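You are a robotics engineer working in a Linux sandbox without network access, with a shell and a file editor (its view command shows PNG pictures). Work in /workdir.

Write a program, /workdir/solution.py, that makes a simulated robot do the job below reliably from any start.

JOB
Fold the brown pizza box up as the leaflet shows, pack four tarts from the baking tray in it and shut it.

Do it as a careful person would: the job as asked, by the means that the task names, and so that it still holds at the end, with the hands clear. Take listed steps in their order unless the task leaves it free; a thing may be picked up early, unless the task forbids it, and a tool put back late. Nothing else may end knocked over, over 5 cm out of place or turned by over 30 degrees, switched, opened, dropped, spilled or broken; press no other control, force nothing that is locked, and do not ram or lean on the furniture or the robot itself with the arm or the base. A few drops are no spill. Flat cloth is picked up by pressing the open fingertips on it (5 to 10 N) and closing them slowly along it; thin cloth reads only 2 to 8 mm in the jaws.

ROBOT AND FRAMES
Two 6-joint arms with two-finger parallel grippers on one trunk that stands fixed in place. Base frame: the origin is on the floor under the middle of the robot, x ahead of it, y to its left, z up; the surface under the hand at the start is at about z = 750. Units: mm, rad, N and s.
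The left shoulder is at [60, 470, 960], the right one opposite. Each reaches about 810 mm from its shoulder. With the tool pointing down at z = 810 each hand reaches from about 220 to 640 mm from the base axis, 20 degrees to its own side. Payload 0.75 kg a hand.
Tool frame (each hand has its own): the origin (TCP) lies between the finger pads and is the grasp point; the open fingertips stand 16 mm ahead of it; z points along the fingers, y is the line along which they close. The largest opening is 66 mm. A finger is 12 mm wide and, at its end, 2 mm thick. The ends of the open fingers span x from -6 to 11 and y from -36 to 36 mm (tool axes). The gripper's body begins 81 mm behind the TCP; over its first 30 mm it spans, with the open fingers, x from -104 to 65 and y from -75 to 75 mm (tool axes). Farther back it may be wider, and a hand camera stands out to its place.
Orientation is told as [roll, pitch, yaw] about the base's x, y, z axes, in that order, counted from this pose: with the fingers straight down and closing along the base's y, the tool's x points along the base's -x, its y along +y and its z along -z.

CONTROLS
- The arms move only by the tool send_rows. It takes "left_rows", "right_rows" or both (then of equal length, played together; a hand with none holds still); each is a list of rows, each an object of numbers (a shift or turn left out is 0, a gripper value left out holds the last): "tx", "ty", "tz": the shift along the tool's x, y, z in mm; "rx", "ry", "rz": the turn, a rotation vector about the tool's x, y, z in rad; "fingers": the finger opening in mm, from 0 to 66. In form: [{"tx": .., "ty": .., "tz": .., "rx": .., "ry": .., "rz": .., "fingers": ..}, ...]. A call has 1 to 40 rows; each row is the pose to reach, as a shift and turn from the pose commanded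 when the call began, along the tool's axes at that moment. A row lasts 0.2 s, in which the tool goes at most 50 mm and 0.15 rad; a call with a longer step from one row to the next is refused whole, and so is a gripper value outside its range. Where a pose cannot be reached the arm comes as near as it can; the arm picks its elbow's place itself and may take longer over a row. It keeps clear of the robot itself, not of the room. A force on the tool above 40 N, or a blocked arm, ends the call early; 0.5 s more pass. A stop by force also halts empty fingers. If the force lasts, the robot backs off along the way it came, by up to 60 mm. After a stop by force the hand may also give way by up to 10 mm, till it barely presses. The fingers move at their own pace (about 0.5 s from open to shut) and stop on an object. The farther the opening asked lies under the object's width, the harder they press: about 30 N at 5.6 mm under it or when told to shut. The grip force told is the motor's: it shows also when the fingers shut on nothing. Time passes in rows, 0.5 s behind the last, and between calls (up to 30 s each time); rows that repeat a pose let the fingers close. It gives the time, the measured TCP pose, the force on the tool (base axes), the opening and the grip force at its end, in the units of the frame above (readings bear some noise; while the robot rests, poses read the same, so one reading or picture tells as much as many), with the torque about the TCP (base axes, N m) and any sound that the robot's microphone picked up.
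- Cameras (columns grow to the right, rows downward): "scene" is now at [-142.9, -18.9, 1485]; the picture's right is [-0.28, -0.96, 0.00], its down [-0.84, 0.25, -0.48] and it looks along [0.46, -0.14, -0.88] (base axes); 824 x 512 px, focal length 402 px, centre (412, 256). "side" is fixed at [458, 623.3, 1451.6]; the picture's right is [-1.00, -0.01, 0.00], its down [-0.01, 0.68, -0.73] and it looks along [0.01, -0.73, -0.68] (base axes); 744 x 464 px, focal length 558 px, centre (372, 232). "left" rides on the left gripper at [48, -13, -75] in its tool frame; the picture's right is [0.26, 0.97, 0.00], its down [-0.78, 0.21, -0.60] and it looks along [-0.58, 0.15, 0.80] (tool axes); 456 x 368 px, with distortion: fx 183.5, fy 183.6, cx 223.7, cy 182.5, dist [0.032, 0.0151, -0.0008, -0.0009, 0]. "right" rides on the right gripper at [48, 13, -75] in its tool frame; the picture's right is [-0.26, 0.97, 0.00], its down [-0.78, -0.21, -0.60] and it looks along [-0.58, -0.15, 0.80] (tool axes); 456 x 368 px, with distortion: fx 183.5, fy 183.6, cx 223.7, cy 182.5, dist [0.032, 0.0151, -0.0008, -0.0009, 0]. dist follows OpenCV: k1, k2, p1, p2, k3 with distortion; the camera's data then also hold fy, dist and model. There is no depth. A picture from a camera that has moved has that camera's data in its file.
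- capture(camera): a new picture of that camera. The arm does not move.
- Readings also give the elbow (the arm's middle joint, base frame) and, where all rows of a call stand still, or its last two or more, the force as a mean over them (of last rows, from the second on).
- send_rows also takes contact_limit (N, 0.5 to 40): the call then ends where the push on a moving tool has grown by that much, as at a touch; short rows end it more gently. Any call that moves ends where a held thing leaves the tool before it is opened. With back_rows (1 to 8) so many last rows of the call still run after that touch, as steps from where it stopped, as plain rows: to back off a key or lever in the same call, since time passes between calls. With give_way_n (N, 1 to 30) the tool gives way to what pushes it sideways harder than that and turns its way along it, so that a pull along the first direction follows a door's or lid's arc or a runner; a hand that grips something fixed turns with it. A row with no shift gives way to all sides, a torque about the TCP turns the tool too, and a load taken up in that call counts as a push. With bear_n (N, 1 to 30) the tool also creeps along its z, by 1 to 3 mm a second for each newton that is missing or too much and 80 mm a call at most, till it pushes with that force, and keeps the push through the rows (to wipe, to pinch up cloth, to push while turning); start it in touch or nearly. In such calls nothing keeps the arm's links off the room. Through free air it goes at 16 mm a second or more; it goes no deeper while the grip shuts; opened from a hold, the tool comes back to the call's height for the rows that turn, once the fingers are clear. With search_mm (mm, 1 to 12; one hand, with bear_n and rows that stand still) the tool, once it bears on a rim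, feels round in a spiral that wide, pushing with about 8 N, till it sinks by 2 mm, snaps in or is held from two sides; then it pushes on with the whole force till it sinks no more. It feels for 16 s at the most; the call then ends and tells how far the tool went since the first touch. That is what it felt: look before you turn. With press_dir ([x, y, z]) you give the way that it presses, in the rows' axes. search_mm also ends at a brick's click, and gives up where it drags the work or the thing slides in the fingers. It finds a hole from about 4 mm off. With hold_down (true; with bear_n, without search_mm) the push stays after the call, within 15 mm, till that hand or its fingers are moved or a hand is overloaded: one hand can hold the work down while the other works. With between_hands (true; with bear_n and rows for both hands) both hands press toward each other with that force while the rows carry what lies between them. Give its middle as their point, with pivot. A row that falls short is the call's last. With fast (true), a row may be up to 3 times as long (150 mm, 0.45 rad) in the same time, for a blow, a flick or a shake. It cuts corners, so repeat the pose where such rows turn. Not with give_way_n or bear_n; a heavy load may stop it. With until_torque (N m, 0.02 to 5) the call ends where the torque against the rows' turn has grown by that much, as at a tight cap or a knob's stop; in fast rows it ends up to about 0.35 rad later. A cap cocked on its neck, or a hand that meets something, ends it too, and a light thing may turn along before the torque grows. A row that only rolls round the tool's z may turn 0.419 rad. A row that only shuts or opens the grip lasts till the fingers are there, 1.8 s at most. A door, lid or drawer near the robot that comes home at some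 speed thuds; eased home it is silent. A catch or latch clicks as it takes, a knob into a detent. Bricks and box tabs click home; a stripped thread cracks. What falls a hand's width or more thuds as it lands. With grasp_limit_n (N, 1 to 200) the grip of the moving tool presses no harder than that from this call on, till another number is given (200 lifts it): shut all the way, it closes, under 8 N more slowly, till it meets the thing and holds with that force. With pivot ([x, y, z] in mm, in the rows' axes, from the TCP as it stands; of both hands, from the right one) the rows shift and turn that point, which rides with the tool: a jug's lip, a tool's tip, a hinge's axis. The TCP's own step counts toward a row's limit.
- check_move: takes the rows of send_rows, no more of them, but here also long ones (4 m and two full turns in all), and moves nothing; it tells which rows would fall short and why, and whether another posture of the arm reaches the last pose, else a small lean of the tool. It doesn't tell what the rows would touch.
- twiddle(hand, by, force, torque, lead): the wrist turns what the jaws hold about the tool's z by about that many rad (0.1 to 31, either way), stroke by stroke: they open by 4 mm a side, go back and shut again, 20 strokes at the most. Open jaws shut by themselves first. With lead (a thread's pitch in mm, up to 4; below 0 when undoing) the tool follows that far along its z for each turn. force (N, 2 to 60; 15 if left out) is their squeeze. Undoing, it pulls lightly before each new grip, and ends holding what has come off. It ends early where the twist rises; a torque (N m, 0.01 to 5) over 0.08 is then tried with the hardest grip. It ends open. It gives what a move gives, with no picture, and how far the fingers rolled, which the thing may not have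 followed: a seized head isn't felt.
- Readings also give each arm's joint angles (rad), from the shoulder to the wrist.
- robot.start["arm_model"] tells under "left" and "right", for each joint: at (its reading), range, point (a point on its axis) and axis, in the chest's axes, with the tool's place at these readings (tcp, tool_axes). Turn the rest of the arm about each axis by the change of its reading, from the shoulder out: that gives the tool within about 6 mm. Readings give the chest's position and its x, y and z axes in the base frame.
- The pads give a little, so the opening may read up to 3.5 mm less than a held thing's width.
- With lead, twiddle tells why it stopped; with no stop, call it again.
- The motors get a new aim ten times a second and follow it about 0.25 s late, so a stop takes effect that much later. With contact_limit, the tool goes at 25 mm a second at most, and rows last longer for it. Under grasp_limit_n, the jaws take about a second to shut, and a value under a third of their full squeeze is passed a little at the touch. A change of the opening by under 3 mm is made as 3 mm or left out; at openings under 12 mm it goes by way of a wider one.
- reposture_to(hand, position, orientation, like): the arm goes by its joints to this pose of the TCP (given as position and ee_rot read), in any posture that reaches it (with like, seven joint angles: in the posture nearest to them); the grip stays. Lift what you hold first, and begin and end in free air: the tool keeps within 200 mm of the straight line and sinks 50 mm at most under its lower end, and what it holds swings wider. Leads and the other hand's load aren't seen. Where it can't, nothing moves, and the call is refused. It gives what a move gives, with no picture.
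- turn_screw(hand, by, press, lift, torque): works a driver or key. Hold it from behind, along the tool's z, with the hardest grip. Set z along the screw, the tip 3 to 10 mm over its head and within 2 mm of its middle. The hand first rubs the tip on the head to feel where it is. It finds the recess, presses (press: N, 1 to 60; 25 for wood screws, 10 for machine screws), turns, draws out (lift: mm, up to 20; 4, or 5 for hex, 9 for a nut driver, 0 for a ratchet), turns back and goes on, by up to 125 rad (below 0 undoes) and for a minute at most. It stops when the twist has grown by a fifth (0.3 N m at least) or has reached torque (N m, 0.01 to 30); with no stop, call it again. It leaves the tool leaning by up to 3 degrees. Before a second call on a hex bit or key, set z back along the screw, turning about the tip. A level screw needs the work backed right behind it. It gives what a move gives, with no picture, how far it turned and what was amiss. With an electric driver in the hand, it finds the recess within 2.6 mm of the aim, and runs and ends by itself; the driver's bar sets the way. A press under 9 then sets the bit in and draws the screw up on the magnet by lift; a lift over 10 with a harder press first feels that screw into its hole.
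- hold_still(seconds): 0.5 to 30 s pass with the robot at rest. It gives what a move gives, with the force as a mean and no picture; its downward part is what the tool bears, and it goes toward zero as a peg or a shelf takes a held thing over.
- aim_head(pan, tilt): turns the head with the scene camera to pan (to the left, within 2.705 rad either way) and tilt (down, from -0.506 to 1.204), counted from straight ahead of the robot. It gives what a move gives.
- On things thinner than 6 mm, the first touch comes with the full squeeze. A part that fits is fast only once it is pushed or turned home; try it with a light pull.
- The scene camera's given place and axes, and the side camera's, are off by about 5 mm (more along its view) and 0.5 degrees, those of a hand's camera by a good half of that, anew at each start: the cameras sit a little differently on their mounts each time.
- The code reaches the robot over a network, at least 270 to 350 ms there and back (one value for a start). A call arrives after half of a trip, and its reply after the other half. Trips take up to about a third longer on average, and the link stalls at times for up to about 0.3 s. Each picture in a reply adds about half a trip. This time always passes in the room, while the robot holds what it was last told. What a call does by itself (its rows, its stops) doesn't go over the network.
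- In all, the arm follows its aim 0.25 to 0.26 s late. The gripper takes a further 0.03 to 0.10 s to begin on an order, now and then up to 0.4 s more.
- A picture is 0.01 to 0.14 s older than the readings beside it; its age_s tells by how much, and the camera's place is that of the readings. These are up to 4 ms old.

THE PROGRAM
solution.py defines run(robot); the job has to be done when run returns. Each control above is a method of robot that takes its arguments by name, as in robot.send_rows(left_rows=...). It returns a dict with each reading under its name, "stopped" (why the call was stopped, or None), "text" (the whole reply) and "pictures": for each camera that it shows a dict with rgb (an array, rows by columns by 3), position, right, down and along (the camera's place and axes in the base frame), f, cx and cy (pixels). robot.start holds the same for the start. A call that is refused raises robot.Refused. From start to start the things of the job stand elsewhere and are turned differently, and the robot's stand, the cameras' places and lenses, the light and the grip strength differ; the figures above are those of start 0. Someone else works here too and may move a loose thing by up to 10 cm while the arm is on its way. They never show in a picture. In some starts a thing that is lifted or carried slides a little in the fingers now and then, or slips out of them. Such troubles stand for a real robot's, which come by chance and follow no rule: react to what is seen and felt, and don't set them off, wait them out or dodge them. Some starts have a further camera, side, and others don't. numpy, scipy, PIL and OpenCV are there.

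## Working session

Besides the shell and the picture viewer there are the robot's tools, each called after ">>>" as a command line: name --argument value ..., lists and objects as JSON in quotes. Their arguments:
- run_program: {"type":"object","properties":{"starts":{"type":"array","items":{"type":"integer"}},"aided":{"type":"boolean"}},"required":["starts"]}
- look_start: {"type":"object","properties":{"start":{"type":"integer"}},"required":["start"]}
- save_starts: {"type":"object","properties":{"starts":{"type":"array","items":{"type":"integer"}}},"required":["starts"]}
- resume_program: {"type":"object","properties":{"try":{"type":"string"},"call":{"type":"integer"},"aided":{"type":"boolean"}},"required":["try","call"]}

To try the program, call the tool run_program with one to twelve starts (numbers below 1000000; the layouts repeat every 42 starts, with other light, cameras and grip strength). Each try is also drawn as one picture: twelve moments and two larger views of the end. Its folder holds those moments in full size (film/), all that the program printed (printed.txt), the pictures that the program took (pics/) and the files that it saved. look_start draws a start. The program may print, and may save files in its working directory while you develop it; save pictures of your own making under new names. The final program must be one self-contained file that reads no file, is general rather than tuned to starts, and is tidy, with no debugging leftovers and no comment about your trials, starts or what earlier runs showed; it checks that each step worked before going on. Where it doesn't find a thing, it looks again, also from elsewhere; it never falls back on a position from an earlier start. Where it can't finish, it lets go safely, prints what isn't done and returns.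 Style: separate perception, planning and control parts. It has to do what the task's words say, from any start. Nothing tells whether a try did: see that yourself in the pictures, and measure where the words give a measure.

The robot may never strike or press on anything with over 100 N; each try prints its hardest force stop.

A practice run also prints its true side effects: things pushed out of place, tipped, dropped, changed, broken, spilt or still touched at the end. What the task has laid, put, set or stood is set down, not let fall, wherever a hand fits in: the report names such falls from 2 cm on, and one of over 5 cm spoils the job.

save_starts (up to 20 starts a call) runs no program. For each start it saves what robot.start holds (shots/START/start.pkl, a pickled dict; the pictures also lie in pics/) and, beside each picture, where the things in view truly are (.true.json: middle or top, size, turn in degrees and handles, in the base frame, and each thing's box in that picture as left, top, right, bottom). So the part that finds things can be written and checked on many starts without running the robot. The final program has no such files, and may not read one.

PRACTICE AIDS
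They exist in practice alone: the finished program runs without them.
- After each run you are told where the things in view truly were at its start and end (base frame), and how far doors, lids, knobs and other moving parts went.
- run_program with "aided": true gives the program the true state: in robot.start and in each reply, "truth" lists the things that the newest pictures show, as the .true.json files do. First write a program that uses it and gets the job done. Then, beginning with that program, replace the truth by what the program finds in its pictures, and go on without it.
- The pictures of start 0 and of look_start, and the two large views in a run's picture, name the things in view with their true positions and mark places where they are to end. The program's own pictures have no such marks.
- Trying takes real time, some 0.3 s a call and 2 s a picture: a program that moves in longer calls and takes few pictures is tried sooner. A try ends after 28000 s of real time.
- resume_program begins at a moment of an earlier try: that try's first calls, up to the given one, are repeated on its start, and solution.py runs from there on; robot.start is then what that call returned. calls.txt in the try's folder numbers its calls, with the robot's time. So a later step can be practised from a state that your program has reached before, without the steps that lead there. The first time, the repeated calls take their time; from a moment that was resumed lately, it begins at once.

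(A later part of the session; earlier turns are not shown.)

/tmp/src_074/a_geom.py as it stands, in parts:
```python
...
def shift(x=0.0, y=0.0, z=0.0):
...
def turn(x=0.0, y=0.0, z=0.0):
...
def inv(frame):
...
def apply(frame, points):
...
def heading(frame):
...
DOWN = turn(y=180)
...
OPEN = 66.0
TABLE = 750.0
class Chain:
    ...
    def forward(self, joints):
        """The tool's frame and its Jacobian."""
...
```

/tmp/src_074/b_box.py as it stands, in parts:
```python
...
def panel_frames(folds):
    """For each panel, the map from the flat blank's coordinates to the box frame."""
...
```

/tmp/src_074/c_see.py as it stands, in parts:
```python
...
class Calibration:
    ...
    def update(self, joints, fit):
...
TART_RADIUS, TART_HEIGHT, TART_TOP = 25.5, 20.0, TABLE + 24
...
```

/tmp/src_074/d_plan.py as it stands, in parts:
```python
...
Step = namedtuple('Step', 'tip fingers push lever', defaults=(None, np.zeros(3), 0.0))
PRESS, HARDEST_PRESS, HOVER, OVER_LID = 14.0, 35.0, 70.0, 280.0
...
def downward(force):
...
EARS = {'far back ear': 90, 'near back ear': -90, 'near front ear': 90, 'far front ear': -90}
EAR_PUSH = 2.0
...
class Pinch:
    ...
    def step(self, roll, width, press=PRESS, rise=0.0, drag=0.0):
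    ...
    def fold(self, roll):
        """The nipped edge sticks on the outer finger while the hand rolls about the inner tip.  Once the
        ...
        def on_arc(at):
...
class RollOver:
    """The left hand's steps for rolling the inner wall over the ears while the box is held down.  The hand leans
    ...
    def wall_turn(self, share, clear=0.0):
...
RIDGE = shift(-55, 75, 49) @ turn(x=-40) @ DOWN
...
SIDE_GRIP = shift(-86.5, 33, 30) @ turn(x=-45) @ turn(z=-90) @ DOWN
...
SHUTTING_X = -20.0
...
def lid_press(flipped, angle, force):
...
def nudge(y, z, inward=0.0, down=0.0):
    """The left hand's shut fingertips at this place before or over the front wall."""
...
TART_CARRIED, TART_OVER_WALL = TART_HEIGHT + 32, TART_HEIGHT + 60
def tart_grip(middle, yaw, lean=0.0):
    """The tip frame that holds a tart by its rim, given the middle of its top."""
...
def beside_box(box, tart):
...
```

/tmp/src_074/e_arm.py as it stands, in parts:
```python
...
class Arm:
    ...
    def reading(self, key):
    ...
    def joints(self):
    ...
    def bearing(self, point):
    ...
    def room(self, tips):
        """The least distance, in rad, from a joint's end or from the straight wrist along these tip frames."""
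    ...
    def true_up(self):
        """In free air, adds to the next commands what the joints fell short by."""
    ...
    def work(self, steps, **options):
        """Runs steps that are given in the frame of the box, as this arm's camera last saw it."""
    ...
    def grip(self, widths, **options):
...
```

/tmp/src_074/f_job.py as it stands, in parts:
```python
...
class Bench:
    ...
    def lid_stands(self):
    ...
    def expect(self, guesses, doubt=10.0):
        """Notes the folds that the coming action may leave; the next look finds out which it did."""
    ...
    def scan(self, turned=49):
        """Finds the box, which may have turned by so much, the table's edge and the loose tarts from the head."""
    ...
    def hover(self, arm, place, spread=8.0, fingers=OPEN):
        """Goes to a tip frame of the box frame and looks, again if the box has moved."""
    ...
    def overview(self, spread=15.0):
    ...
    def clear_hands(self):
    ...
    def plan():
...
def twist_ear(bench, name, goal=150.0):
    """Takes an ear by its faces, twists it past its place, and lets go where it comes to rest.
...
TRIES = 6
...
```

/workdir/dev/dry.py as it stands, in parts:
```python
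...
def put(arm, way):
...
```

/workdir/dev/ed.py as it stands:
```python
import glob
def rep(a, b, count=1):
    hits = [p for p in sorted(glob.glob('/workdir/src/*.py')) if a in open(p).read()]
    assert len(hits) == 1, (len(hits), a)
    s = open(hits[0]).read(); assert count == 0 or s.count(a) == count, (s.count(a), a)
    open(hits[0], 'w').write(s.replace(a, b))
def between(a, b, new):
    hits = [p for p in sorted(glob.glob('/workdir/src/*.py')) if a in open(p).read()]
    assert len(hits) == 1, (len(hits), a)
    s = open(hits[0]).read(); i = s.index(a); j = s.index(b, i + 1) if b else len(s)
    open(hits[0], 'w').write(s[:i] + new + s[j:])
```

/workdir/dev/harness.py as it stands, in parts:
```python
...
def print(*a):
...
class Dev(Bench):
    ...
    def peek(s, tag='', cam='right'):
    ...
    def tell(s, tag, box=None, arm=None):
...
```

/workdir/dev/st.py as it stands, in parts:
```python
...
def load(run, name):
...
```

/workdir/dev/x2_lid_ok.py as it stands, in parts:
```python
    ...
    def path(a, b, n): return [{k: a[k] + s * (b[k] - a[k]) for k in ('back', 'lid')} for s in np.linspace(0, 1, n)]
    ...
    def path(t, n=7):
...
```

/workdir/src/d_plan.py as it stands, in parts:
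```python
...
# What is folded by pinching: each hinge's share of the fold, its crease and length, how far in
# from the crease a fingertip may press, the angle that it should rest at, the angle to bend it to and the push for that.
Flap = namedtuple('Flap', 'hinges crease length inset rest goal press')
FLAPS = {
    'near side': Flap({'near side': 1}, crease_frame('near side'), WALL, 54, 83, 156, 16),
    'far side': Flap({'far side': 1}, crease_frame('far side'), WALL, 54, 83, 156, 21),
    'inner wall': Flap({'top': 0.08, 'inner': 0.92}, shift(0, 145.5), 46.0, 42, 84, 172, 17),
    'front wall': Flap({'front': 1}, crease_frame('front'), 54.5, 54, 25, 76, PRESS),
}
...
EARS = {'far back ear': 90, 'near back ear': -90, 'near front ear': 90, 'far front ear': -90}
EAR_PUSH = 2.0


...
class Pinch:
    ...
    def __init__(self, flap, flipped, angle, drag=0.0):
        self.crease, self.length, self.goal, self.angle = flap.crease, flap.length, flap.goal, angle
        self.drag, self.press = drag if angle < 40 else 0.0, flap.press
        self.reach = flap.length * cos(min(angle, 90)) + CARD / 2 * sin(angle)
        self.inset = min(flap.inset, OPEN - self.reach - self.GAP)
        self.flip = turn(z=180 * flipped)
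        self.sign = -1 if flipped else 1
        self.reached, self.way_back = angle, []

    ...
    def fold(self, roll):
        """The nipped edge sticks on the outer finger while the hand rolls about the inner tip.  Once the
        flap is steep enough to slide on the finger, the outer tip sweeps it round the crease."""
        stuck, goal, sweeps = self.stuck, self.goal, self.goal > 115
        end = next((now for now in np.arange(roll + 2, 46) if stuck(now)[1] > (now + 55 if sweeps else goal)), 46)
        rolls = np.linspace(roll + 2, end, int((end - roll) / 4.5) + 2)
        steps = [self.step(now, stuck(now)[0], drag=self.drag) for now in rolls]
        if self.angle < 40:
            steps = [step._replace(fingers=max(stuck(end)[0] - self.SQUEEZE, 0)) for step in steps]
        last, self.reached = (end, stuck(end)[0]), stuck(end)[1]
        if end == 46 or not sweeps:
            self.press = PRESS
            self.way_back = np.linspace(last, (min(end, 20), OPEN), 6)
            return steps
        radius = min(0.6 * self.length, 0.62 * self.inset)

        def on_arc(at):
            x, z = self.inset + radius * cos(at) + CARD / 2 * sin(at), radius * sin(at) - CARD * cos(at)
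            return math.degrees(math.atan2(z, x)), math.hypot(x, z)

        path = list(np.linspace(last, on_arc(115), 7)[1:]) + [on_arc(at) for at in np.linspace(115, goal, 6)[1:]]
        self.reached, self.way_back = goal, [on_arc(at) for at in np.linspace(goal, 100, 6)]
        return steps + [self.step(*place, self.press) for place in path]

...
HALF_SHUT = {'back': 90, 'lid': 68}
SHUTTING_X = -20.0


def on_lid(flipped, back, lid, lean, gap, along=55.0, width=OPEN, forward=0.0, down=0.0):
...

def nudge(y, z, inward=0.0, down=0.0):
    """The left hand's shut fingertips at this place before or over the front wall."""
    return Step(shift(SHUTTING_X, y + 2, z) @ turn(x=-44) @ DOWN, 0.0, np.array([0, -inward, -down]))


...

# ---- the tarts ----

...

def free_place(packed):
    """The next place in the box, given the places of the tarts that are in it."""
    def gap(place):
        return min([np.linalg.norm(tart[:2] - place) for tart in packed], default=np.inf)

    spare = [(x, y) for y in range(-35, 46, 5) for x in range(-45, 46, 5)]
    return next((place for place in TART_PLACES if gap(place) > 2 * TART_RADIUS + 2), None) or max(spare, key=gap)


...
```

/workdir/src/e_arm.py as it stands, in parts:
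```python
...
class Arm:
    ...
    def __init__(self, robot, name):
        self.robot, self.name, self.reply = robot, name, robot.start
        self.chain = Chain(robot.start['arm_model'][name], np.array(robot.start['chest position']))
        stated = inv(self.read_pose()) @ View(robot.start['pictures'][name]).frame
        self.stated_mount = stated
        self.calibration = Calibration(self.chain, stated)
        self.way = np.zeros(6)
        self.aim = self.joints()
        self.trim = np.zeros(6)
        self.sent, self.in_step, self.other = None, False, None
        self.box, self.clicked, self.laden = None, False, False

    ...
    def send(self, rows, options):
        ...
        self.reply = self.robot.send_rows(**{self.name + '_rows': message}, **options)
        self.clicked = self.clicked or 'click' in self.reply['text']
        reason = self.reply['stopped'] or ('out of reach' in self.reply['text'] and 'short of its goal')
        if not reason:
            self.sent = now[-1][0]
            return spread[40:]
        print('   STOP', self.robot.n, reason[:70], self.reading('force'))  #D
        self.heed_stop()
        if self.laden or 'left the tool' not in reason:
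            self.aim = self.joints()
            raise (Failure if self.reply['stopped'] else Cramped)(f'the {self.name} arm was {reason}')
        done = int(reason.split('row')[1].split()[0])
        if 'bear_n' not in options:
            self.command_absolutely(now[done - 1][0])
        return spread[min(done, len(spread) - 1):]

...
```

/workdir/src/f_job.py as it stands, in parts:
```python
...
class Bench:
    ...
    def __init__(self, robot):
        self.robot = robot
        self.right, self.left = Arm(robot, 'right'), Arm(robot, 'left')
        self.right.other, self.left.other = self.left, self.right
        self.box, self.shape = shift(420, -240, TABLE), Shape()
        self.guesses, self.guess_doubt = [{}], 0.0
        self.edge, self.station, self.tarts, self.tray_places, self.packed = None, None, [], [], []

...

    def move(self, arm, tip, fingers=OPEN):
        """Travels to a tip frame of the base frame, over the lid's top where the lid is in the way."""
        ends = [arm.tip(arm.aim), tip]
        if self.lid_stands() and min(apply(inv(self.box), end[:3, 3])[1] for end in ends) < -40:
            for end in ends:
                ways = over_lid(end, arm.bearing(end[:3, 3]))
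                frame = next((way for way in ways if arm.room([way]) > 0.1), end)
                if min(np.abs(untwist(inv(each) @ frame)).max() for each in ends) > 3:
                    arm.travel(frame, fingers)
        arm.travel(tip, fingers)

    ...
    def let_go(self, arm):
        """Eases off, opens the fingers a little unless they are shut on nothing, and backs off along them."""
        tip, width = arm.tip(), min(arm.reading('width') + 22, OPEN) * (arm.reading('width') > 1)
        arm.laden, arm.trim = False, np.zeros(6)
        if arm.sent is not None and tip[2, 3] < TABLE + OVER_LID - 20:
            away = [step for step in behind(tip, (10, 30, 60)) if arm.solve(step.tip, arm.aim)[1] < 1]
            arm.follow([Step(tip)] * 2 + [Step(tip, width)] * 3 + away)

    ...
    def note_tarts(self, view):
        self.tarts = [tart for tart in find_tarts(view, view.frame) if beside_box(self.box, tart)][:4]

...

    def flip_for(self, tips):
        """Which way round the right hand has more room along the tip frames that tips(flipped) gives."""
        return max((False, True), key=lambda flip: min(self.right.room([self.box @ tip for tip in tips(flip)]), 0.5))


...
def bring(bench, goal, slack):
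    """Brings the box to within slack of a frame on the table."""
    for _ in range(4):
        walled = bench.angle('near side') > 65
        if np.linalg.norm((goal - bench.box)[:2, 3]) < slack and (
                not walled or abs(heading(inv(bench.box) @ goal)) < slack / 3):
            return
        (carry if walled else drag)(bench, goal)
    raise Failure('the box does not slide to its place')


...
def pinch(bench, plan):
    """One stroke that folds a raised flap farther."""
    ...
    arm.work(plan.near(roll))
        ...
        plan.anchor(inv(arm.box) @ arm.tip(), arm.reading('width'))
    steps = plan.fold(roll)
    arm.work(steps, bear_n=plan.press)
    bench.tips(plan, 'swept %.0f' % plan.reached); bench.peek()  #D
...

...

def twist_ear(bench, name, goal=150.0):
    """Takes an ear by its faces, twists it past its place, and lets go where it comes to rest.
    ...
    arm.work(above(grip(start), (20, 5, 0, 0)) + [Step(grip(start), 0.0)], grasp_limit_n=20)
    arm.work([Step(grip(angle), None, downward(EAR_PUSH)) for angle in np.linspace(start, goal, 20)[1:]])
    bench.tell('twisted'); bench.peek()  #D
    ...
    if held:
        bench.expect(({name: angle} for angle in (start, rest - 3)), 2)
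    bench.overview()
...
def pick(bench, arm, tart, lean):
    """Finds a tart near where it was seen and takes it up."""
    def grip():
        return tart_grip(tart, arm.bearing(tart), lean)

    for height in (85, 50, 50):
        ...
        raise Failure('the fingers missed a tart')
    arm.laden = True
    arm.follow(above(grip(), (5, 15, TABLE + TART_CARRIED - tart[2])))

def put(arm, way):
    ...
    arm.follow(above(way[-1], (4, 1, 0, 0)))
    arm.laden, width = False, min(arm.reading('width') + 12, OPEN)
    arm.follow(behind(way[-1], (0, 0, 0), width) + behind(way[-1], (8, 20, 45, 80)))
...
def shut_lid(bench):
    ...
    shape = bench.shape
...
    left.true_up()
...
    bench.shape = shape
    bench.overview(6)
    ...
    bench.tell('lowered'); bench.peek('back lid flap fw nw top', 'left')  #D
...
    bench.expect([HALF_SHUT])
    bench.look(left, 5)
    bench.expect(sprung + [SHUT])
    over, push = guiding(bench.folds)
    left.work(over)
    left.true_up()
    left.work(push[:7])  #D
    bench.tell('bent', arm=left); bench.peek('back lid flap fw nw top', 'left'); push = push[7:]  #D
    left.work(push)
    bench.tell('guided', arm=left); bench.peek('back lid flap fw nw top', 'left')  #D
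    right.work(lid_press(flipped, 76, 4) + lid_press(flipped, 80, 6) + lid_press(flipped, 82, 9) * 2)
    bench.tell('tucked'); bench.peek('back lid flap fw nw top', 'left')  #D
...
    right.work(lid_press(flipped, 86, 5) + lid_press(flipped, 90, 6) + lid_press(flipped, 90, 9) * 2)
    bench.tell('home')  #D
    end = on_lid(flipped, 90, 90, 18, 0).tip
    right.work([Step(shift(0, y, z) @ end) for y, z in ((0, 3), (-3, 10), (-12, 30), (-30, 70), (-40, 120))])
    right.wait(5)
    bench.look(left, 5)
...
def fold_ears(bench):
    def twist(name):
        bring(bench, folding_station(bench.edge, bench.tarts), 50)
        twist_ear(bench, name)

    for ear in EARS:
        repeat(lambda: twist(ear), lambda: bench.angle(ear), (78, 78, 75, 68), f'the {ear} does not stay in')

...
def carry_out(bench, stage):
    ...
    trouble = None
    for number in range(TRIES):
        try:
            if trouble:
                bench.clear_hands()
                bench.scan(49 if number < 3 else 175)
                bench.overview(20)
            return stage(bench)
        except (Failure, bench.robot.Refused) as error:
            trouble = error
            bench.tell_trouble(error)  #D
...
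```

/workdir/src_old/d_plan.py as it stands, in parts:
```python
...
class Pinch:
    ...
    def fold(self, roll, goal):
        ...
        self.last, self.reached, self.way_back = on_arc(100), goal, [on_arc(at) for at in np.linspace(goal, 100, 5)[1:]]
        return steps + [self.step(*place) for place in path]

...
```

```bash
cd /workdir; python3 - <<'EOF'
import sys; sys.path.insert(0, 'dev')
from ed import *
# guide
between('''def nudge(y, z, inward=0.0, down=0.0):''', '''# ---- the tarts ----''', '''def fence(y, z, push=0.0):
    """The narrow sides of the left hand's fingers as a nearly upright fence that begins at this place."""
    tip = shift(SHUTTING_X + 10, y, z) @ turn(x=-24) @ shift(y=5) @ turn(z=-90) @ DOWN
    return Step(tip, OPEN, np.array([0, -push, 0]))


def guiding(folds):
    """Steps that lead before the hanging flap's edge, and those that push it in over the front wall."""
    z = apply(panel_frames(folds)['flap'], (0, -350, 0))[2] - 8
    way = [(104, z, 0), (97, z - 3, 1), (91, z - 7, 2), (91, z - 7, 2), (84, z - 11, 2.5), (79, z - 14, 3),
           (76, z - 16, 3), (76, z - 16, 3), (76, 63, 3), (76, 58, 3), (76, 58, 3)]
    return [fence(y, z) for y in (135, 120, 114, 114)], [fence(*place) for place in way]


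''')
rep('''SHUTTING_X = -20.0
''', '''SHUTTING_X = -20.0
FRONT_VIEW = shift(-10, 150, 115) @ turn(x=-12) @ turn(z=-90) @ DOWN
''')
rep('''    bench.hover(left, nudge(150, 90).tip, 10, 0.0)
    left.work([nudge(125, 60), nudge(110, 38), nudge(104, 32), nudge(104, 32)])
    left.true_up()
    left.work([nudge(y, 32) for y in (99, 95, 93, 93)])
''', '''    bench.hover(left, FRONT_VIEW, 10)
    left.work([fence(135, 85), fence(120, 55), fence(108, 36), fence(104, 32), fence(104, 32)])
    left.true_up()
    left.work([fence(y, 32) for y in (99, 95, 93, 93)])
''')
rep('''    left.work([nudge(102, 32), nudge(120, 38), nudge(145, 60), nudge(150, 90), nudge(150, 90)])
''', '''    left.work([fence(102, 32), fence(120, 38), fence(145, 60), fence(150, 90)] + [Step(FRONT_VIEW)] * 2)
''')
rep('''    over, push = guiding(bench.folds)
    left.work(over)
    left.true_up()
    left.work(push[:7])  #D
    bench.tell('bent', arm=left); bench.peek('back lid flap fw nw top', 'left'); push = push[7:]  #D
''', '''    near, push = guiding(bench.folds)
    left.work(near)
    left.true_up()
    left.work(push[:8])  #D
    bench.tell('bent', arm=left); bench.peek('back lid flap fw nw top', 'left'); push = push[8:]  #D
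''')
rep('''    right.work(lid_press(flipped, 76, 4) + lid_press(flipped, 80, 6) + lid_press(flipped, 82, 9) * 2)
    bench.tell('tucked'); bench.peek('back lid flap fw nw top', 'left')  #D
    left.work([nudge(y, z) for y, z in ((78, 57), (84, 59), (95, 62), (120, 75), (150, 90))])
''', '''    right.work(lid_press(flipped, 76, 4) + lid_press(flipped, 80, 6) + lid_press(flipped, 82, 9) * 2)
    bench.tell('tucked'); bench.peek('back lid flap fw nw top', 'left')  #D
    right.work(lid_press(flipped, 82, 13) * 2)
    bench.tell('harder'); bench.peek('back lid flap fw nw top', 'left')  #D
    left.work([fence(*place) for place in ((76, 63, 3), (76, 70, 2), (80, 74, 0), (95, 78), (120, 90))]
              + [Step(FRONT_VIEW)] * 2)
    bench.tell('left'); bench.peek('back lid flap fw nw top', 'left')  #D
''')

# slower sweeps
rep('''WALL, 54, 83, 156, 16),''', '''WALL, 54, 83, 156),''')
rep('''WALL, 54, 83, 156, 21),''', '''WALL, 54, 83, 156),''')
rep('''46.0, 42, 84, 172, 17),''', '''46.0, 42, 84, 172),''')
rep('''54.5, 54, 25, 76, PRESS),''', '''54.5, 54, 25, 76),''')
rep('''# from the crease a fingertip may press, the angle that it should rest at, the angle to bend it to and the push for that.
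Flap = namedtuple('Flap', 'hinges crease length inset rest goal press')''', '''# from the crease a fingertip may press, the angle that it should rest at and the angle to bend it to.
Flap = namedtuple('Flap', 'hinges crease length inset rest goal')''')
rep('''        self.drag, self.press = drag if angle < 40 else 0.0, flap.press
''', '''        self.drag = drag if angle < 40 else 0.0
''')
rep('''            self.press = PRESS
''', '')
rep('''[self.step(*place, self.press) for place in path]''', '''[self.step(*place) for place in path]''')
rep('''    steps = plan.fold(roll)
    arm.work(steps, bear_n=plan.press)''', '''    arm.work(plan.fold(roll), bear_n=PRESS)''')
rep('''        path = list(np.linspace(last, on_arc(115), 7)[1:]) + [on_arc(at) for at in np.linspace(115, goal, 6)[1:]]''',
'''        path = list(np.linspace(last, on_arc(115), int((46 - end) / 2.5) + 5)[1:])
        path += [on_arc(at) for at in np.linspace(115, goal, 9)[1:]]''')

# ears
rep('''def twist_ear(bench, name, goal=150.0):''', '''def twist_ear(bench, name, push, goal=150.0):''')
rep('''downward(EAR_PUSH))''', '''downward(push))''')
rep('''EAR_PUSH = 2.0
''', '''EAR_PUSHES = (2.0, 4.0, 3.0)
''')
rep('''        bench.expect(({name: angle} for angle in (start, rest - 3)), 2)''', '''        bench.expect([{name: start}] * (start < 40) + [{name: rest - 3}], 2)''')
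rep('''        twist_ear(bench, name)

    for ear in EARS:
''', '''        twist_ear(bench, name, next(pushes))

    for ear in EARS:
        pushes = iter(EAR_PUSHES)
''')

# tarts
rep('''if beside_box(self.box, tart)][:4]''', '''if beside_box(self.box, tart)][:4 - len(self.packed)]''')
rep('''    def grip():
        return tart_grip(tart, arm.bearing(tart), lean)
''', '''    def grip():
        return tart_grip(tart, clear_yaw(bench.box, tart, arm.bearing(tart)), lean)
''')
rep('''def free_place(packed):''', '''def clear_yaw(box, tart, yaw):
    """The hand's yaw for a tart: close to the box, its fingers must shut along the wall."""
    x, y, _ = np.abs(apply(inv(box), tart))
    return yaw if max(x, y) > 145 else heading(box) + math.copysign(90, yaw) * (y > x)


def free_place(packed):''')
rep('''    arm.laden = True
''', '''    arm.laden = grip()
''')
rep('''    arm.laden, width = False,''', '''    arm.laden, width = None,''')
rep('''        if self.laden or 'left the tool' not in reason:''', '''        if self.laden is not None or 'left the tool' not in reason:''')
rep('''        self.box, self.clicked, self.laden = None, False, False''', '''        self.box, self.clicked = None, False
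        self.taken_at = None''')
rep('''        """Eases off, opens the fingers a little unless they are shut on nothing, and backs off along them."""
''', '''        """Puts back a tart that is still held.  Else it eases off, opens the fingers
        a little unless they are shut on nothing, and backs off along them."""
        place, arm.laden = arm.laden, None
        if place is not None and arm.reading('width') > 1.4 * TART_RADIUS:
            put(arm, [shift(z=TABLE + TART_OVER_WALL - end[2, 3]) @ end for end in (arm.tip(), place)] + [place])
''')
rep('''        arm.laden, arm.trim = False, np.zeros(6)''', '''        arm.trim = np.zeros(6)''')

# recovery
rep('''    def move(self, arm, tip, fingers=OPEN):''', '''    def doubt_lid(self):
        """Allows for a standing lid that was knocked backward or forward."""
        if self.lid_stands():
            folds = self.folds | self.guesses[-1]
            self.expect([self.guesses[-1] | {'back': folds['back'] + by, 'lid': folds['lid']} for by in (-20, 20, 0)])

    def move(self, arm, tip, fingers=OPEN):''')
rep('''                bench.scan(49 if number < 3 else 175)''', '''                if number == 3:
                    bench.doubt_lid()
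                bench.scan(49 if number < 4 else 175)''')
EOF
sed -i 's/\.laden/.taken_at/g' src/*.py; grep -n "taken_at" src/*.py; python3 dev/build.py dev MAX_TROUBLES=8 && for s in 0 4 7 14; do python3 dev/dry.py $s; done
```

```text
src/e_arm.py:31:        self.taken_at = None
src/e_arm.py:206:        if self.taken_at is not None or 'left the tool' not in reason:
src/f_job.py:67:        place, arm.taken_at = arm.taken_at, None
src/f_job.py:536:    arm.taken_at = grip()
src/f_job.py:548:    arm.taken_at, width = None, min(arm.reading('width') + 12, OPEN)
05:33
0 sim time 1150
4 sim time 1119
7 sim time 1131
14 544 TROUBLE a pose is out of the left arm's reach shut_lid:1899 < shut:2016 < shut_box:2018
14 sim time 1090
```

```bash
cd /workdir; python3 - <<'EOF'
import sys; sys.path.insert(0, 'dev')
from ed import *
rep('''    """The narrow sides of the left hand's fingers as a nearly upright fence that begins at this place."""
    tip = shift(SHUTTING_X + 10, y, z) @ turn(x=-24) @ shift(y=5) @ turn(z=-90) @ DOWN
    return Step(tip, OPEN, np.array([0, -push, 0]))''', '''    """The narrow side of the left hand's shut fingers as a nearly upright fence that begins at this place."""
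    tip = shift(SHUTTING_X, y, z) @ turn(y=-18) @ turn(x=-24) @ shift(y=5) @ turn(z=-90) @ DOWN
    return Step(tip, 0.0, np.array([0, -push, 0]))''')
rep('''[Step(FRONT_VIEW)] * 2''', '''[Step(FRONT_VIEW, OPEN)] * 3''', 2)
rep('''        if self.taken_at is not None or 'left the tool' not in reason:
            self.aim = self.joints()
''', '''        lost = 'left the tool' in reason
        if not lost or self.taken_at is not None:
            self.aim, self.taken_at = self.joints(), None if lost else self.taken_at
''')
EOF
python3 dev/build.py dev MAX_TROUBLES=8 && for s in 0 1 2 3 4 5 6 7 10 14; do python3 dev/dry.py $s & done; wait;  rm -rf /tmp/src_075; cp -r src /tmp/src_075
```

```text
05:33
6 518 TROUBLE a pose is out of the left arm's reach route:1236 < travel:1253 < move:1321 < hover:1406 < shut_lid:1874 < shut:2017 < shut_box:2019
7 sim time 1132
14 sim time 1104
4 sim time 1120
3 sim time 1173
5 sim time 1129
0 sim time 1151
1 sim time 1175
6 536 TROUBLE a pose is out of the left arm's reach route:1236 < travel:1253 < move:1321 < hover:1406 < shut_lid:1874 < shut:2017 < shut_box:2019
2 sim time 1174
10 sim time 1164
6 552 TROUBLE a pose is out of the left arm's reach route:1236 < travel:1253 < move:1321 < hover:1406 < shut_lid:1874 < shut:2017 < shut_box:2019
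6 568 TROUBLE a pose is out of the left arm's reach route:1236 < travel:1253 < move:1321 < hover:1406 < shut_lid:1874 < shut:2017 < shut_box:2019
6 584 TROUBLE a pose is out of the left arm's reach route:1236 < travel:1253 < move:1321 < hover:1406 < shut_lid:1874 < shut:2017 < shut_box:2019
6 600 TROUBLE a pose is out of the left arm's reach route:1236 < travel:1253 < move:1321 < hover:1406 < shut_lid:1874 < shut:2017 < shut_box:2019
FAILED shutting the box
6 FAILED shutting the box
6 sim time 1174
```

```bash
cd /workdir; sed -i 's/^FRONT_VIEW = .*/FRONT_VIEW = shift(-25, 150, 105) @ turn(y=-12) @ turn(x=-18) @ turn(z=-90) @ DOWN/' src/d_plan.py; python3 - <<'EOF'
import sys; sys.path.insert(0,'dev')
from st import *
globals().update(g)
b = load('074_start14','end')
for x,y in ((365,-205),(365,-241),(402,-213),(402,-205),(420,-230),(380,-260),(345,-190),(425,-240)):
    B = shift(x,y,750)
    print(x,y, ['%.2f' % b.left.room([B @ t]) for t in (FRONT_VIEW, fence(93,32).tip, fence(76,58).tip, fence(76,90).tip, fence(150,90).tip, SIDE_GRIP, RIDGE, RollOver({'front':25}).wall_turn(1).tip)])
EOF
python3 dev/build.py dev MAX_TROUBLES=8 && for s in 0 6 14; do python3 dev/dry.py $s & done; wait
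```

```text
365 -205 ['0.55', '0.34', '0.32', '0.36', '0.38', '0.22', '0.31', '0.32']
365 -241 ['0.42', '0.20', '0.14', '0.17', '0.47', '0.15', '0.27', '0.19']
402 -213 ['0.45', '0.24', '0.20', '0.24', '0.44', '0.19', '0.29', '0.22']
402 -205 ['0.48', '0.27', '0.24', '0.28', '0.42', '0.22', '0.32', '0.25']
420 -230 ['0.34', '0.11', '-inf', '-inf', '0.44', '0.07', '0.19', '0.09']
380 -260 ['0.30', '-inf', '-inf', '-inf', '0.41', '-inf', '0.16', '-inf']
345 -190 ['0.60', '0.34', '0.40', '0.45', '0.32', '0.16', '0.24', '0.34']
425 -240 ['0.27', '-inf', '-inf', '-inf', '0.39', '-inf', '0.13', '-inf']
05:35
6 sim time 1051
14 sim time 1106
0 sim time 1150
```

```bash
cd /workdir; python3 - <<'EOF'
import sys; sys.path.insert(0, 'dev')
from ed import *
rep('''    """Brings the box to within slack of a frame on the table."""
''', '''    """Brings the box to within slack of a frame on the table, or nearer once a stage has failed twice."""
    slack = slack if bench.setbacks < 2 else 12
''')
rep('''        self.guesses, self.guess_doubt = [{}], 0.0
''', '''        self.guesses, self.guess_doubt, self.setbacks = [{}], 0.0, 0
''')
rep('''    for number in range(TRIES):
        try:
            if trouble:
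                bench.clear_hands()
                if number == 3:
                    bench.doubt_lid()
                bench.scan(49 if number < 4 else 175)
                bench.overview(20)
''', '''    for bench.setbacks in range(TRIES):
        try:
            if trouble:
                bench.start_afresh()
''')
rep('''    def flip_for(self, tips):''', '''    def start_afresh(self):
        """Clears the hands and finds the box again, with less trust in what is known after each setback."""
        self.clear_hands()
        if self.setbacks == 3:
            self.doubt_lid()
        self.scan(49 if self.setbacks < 4 else 175)
        self.overview(20)

    def flip_for(self, tips):''')
EOF
python3 dev/build.py dev MAX_TROUBLES=8 && python3 dev/dry.py 0;  rm -rf /tmp/src_075; cp -r src /tmp/src_075
```

```text
05:35
0 sim time 1150
```

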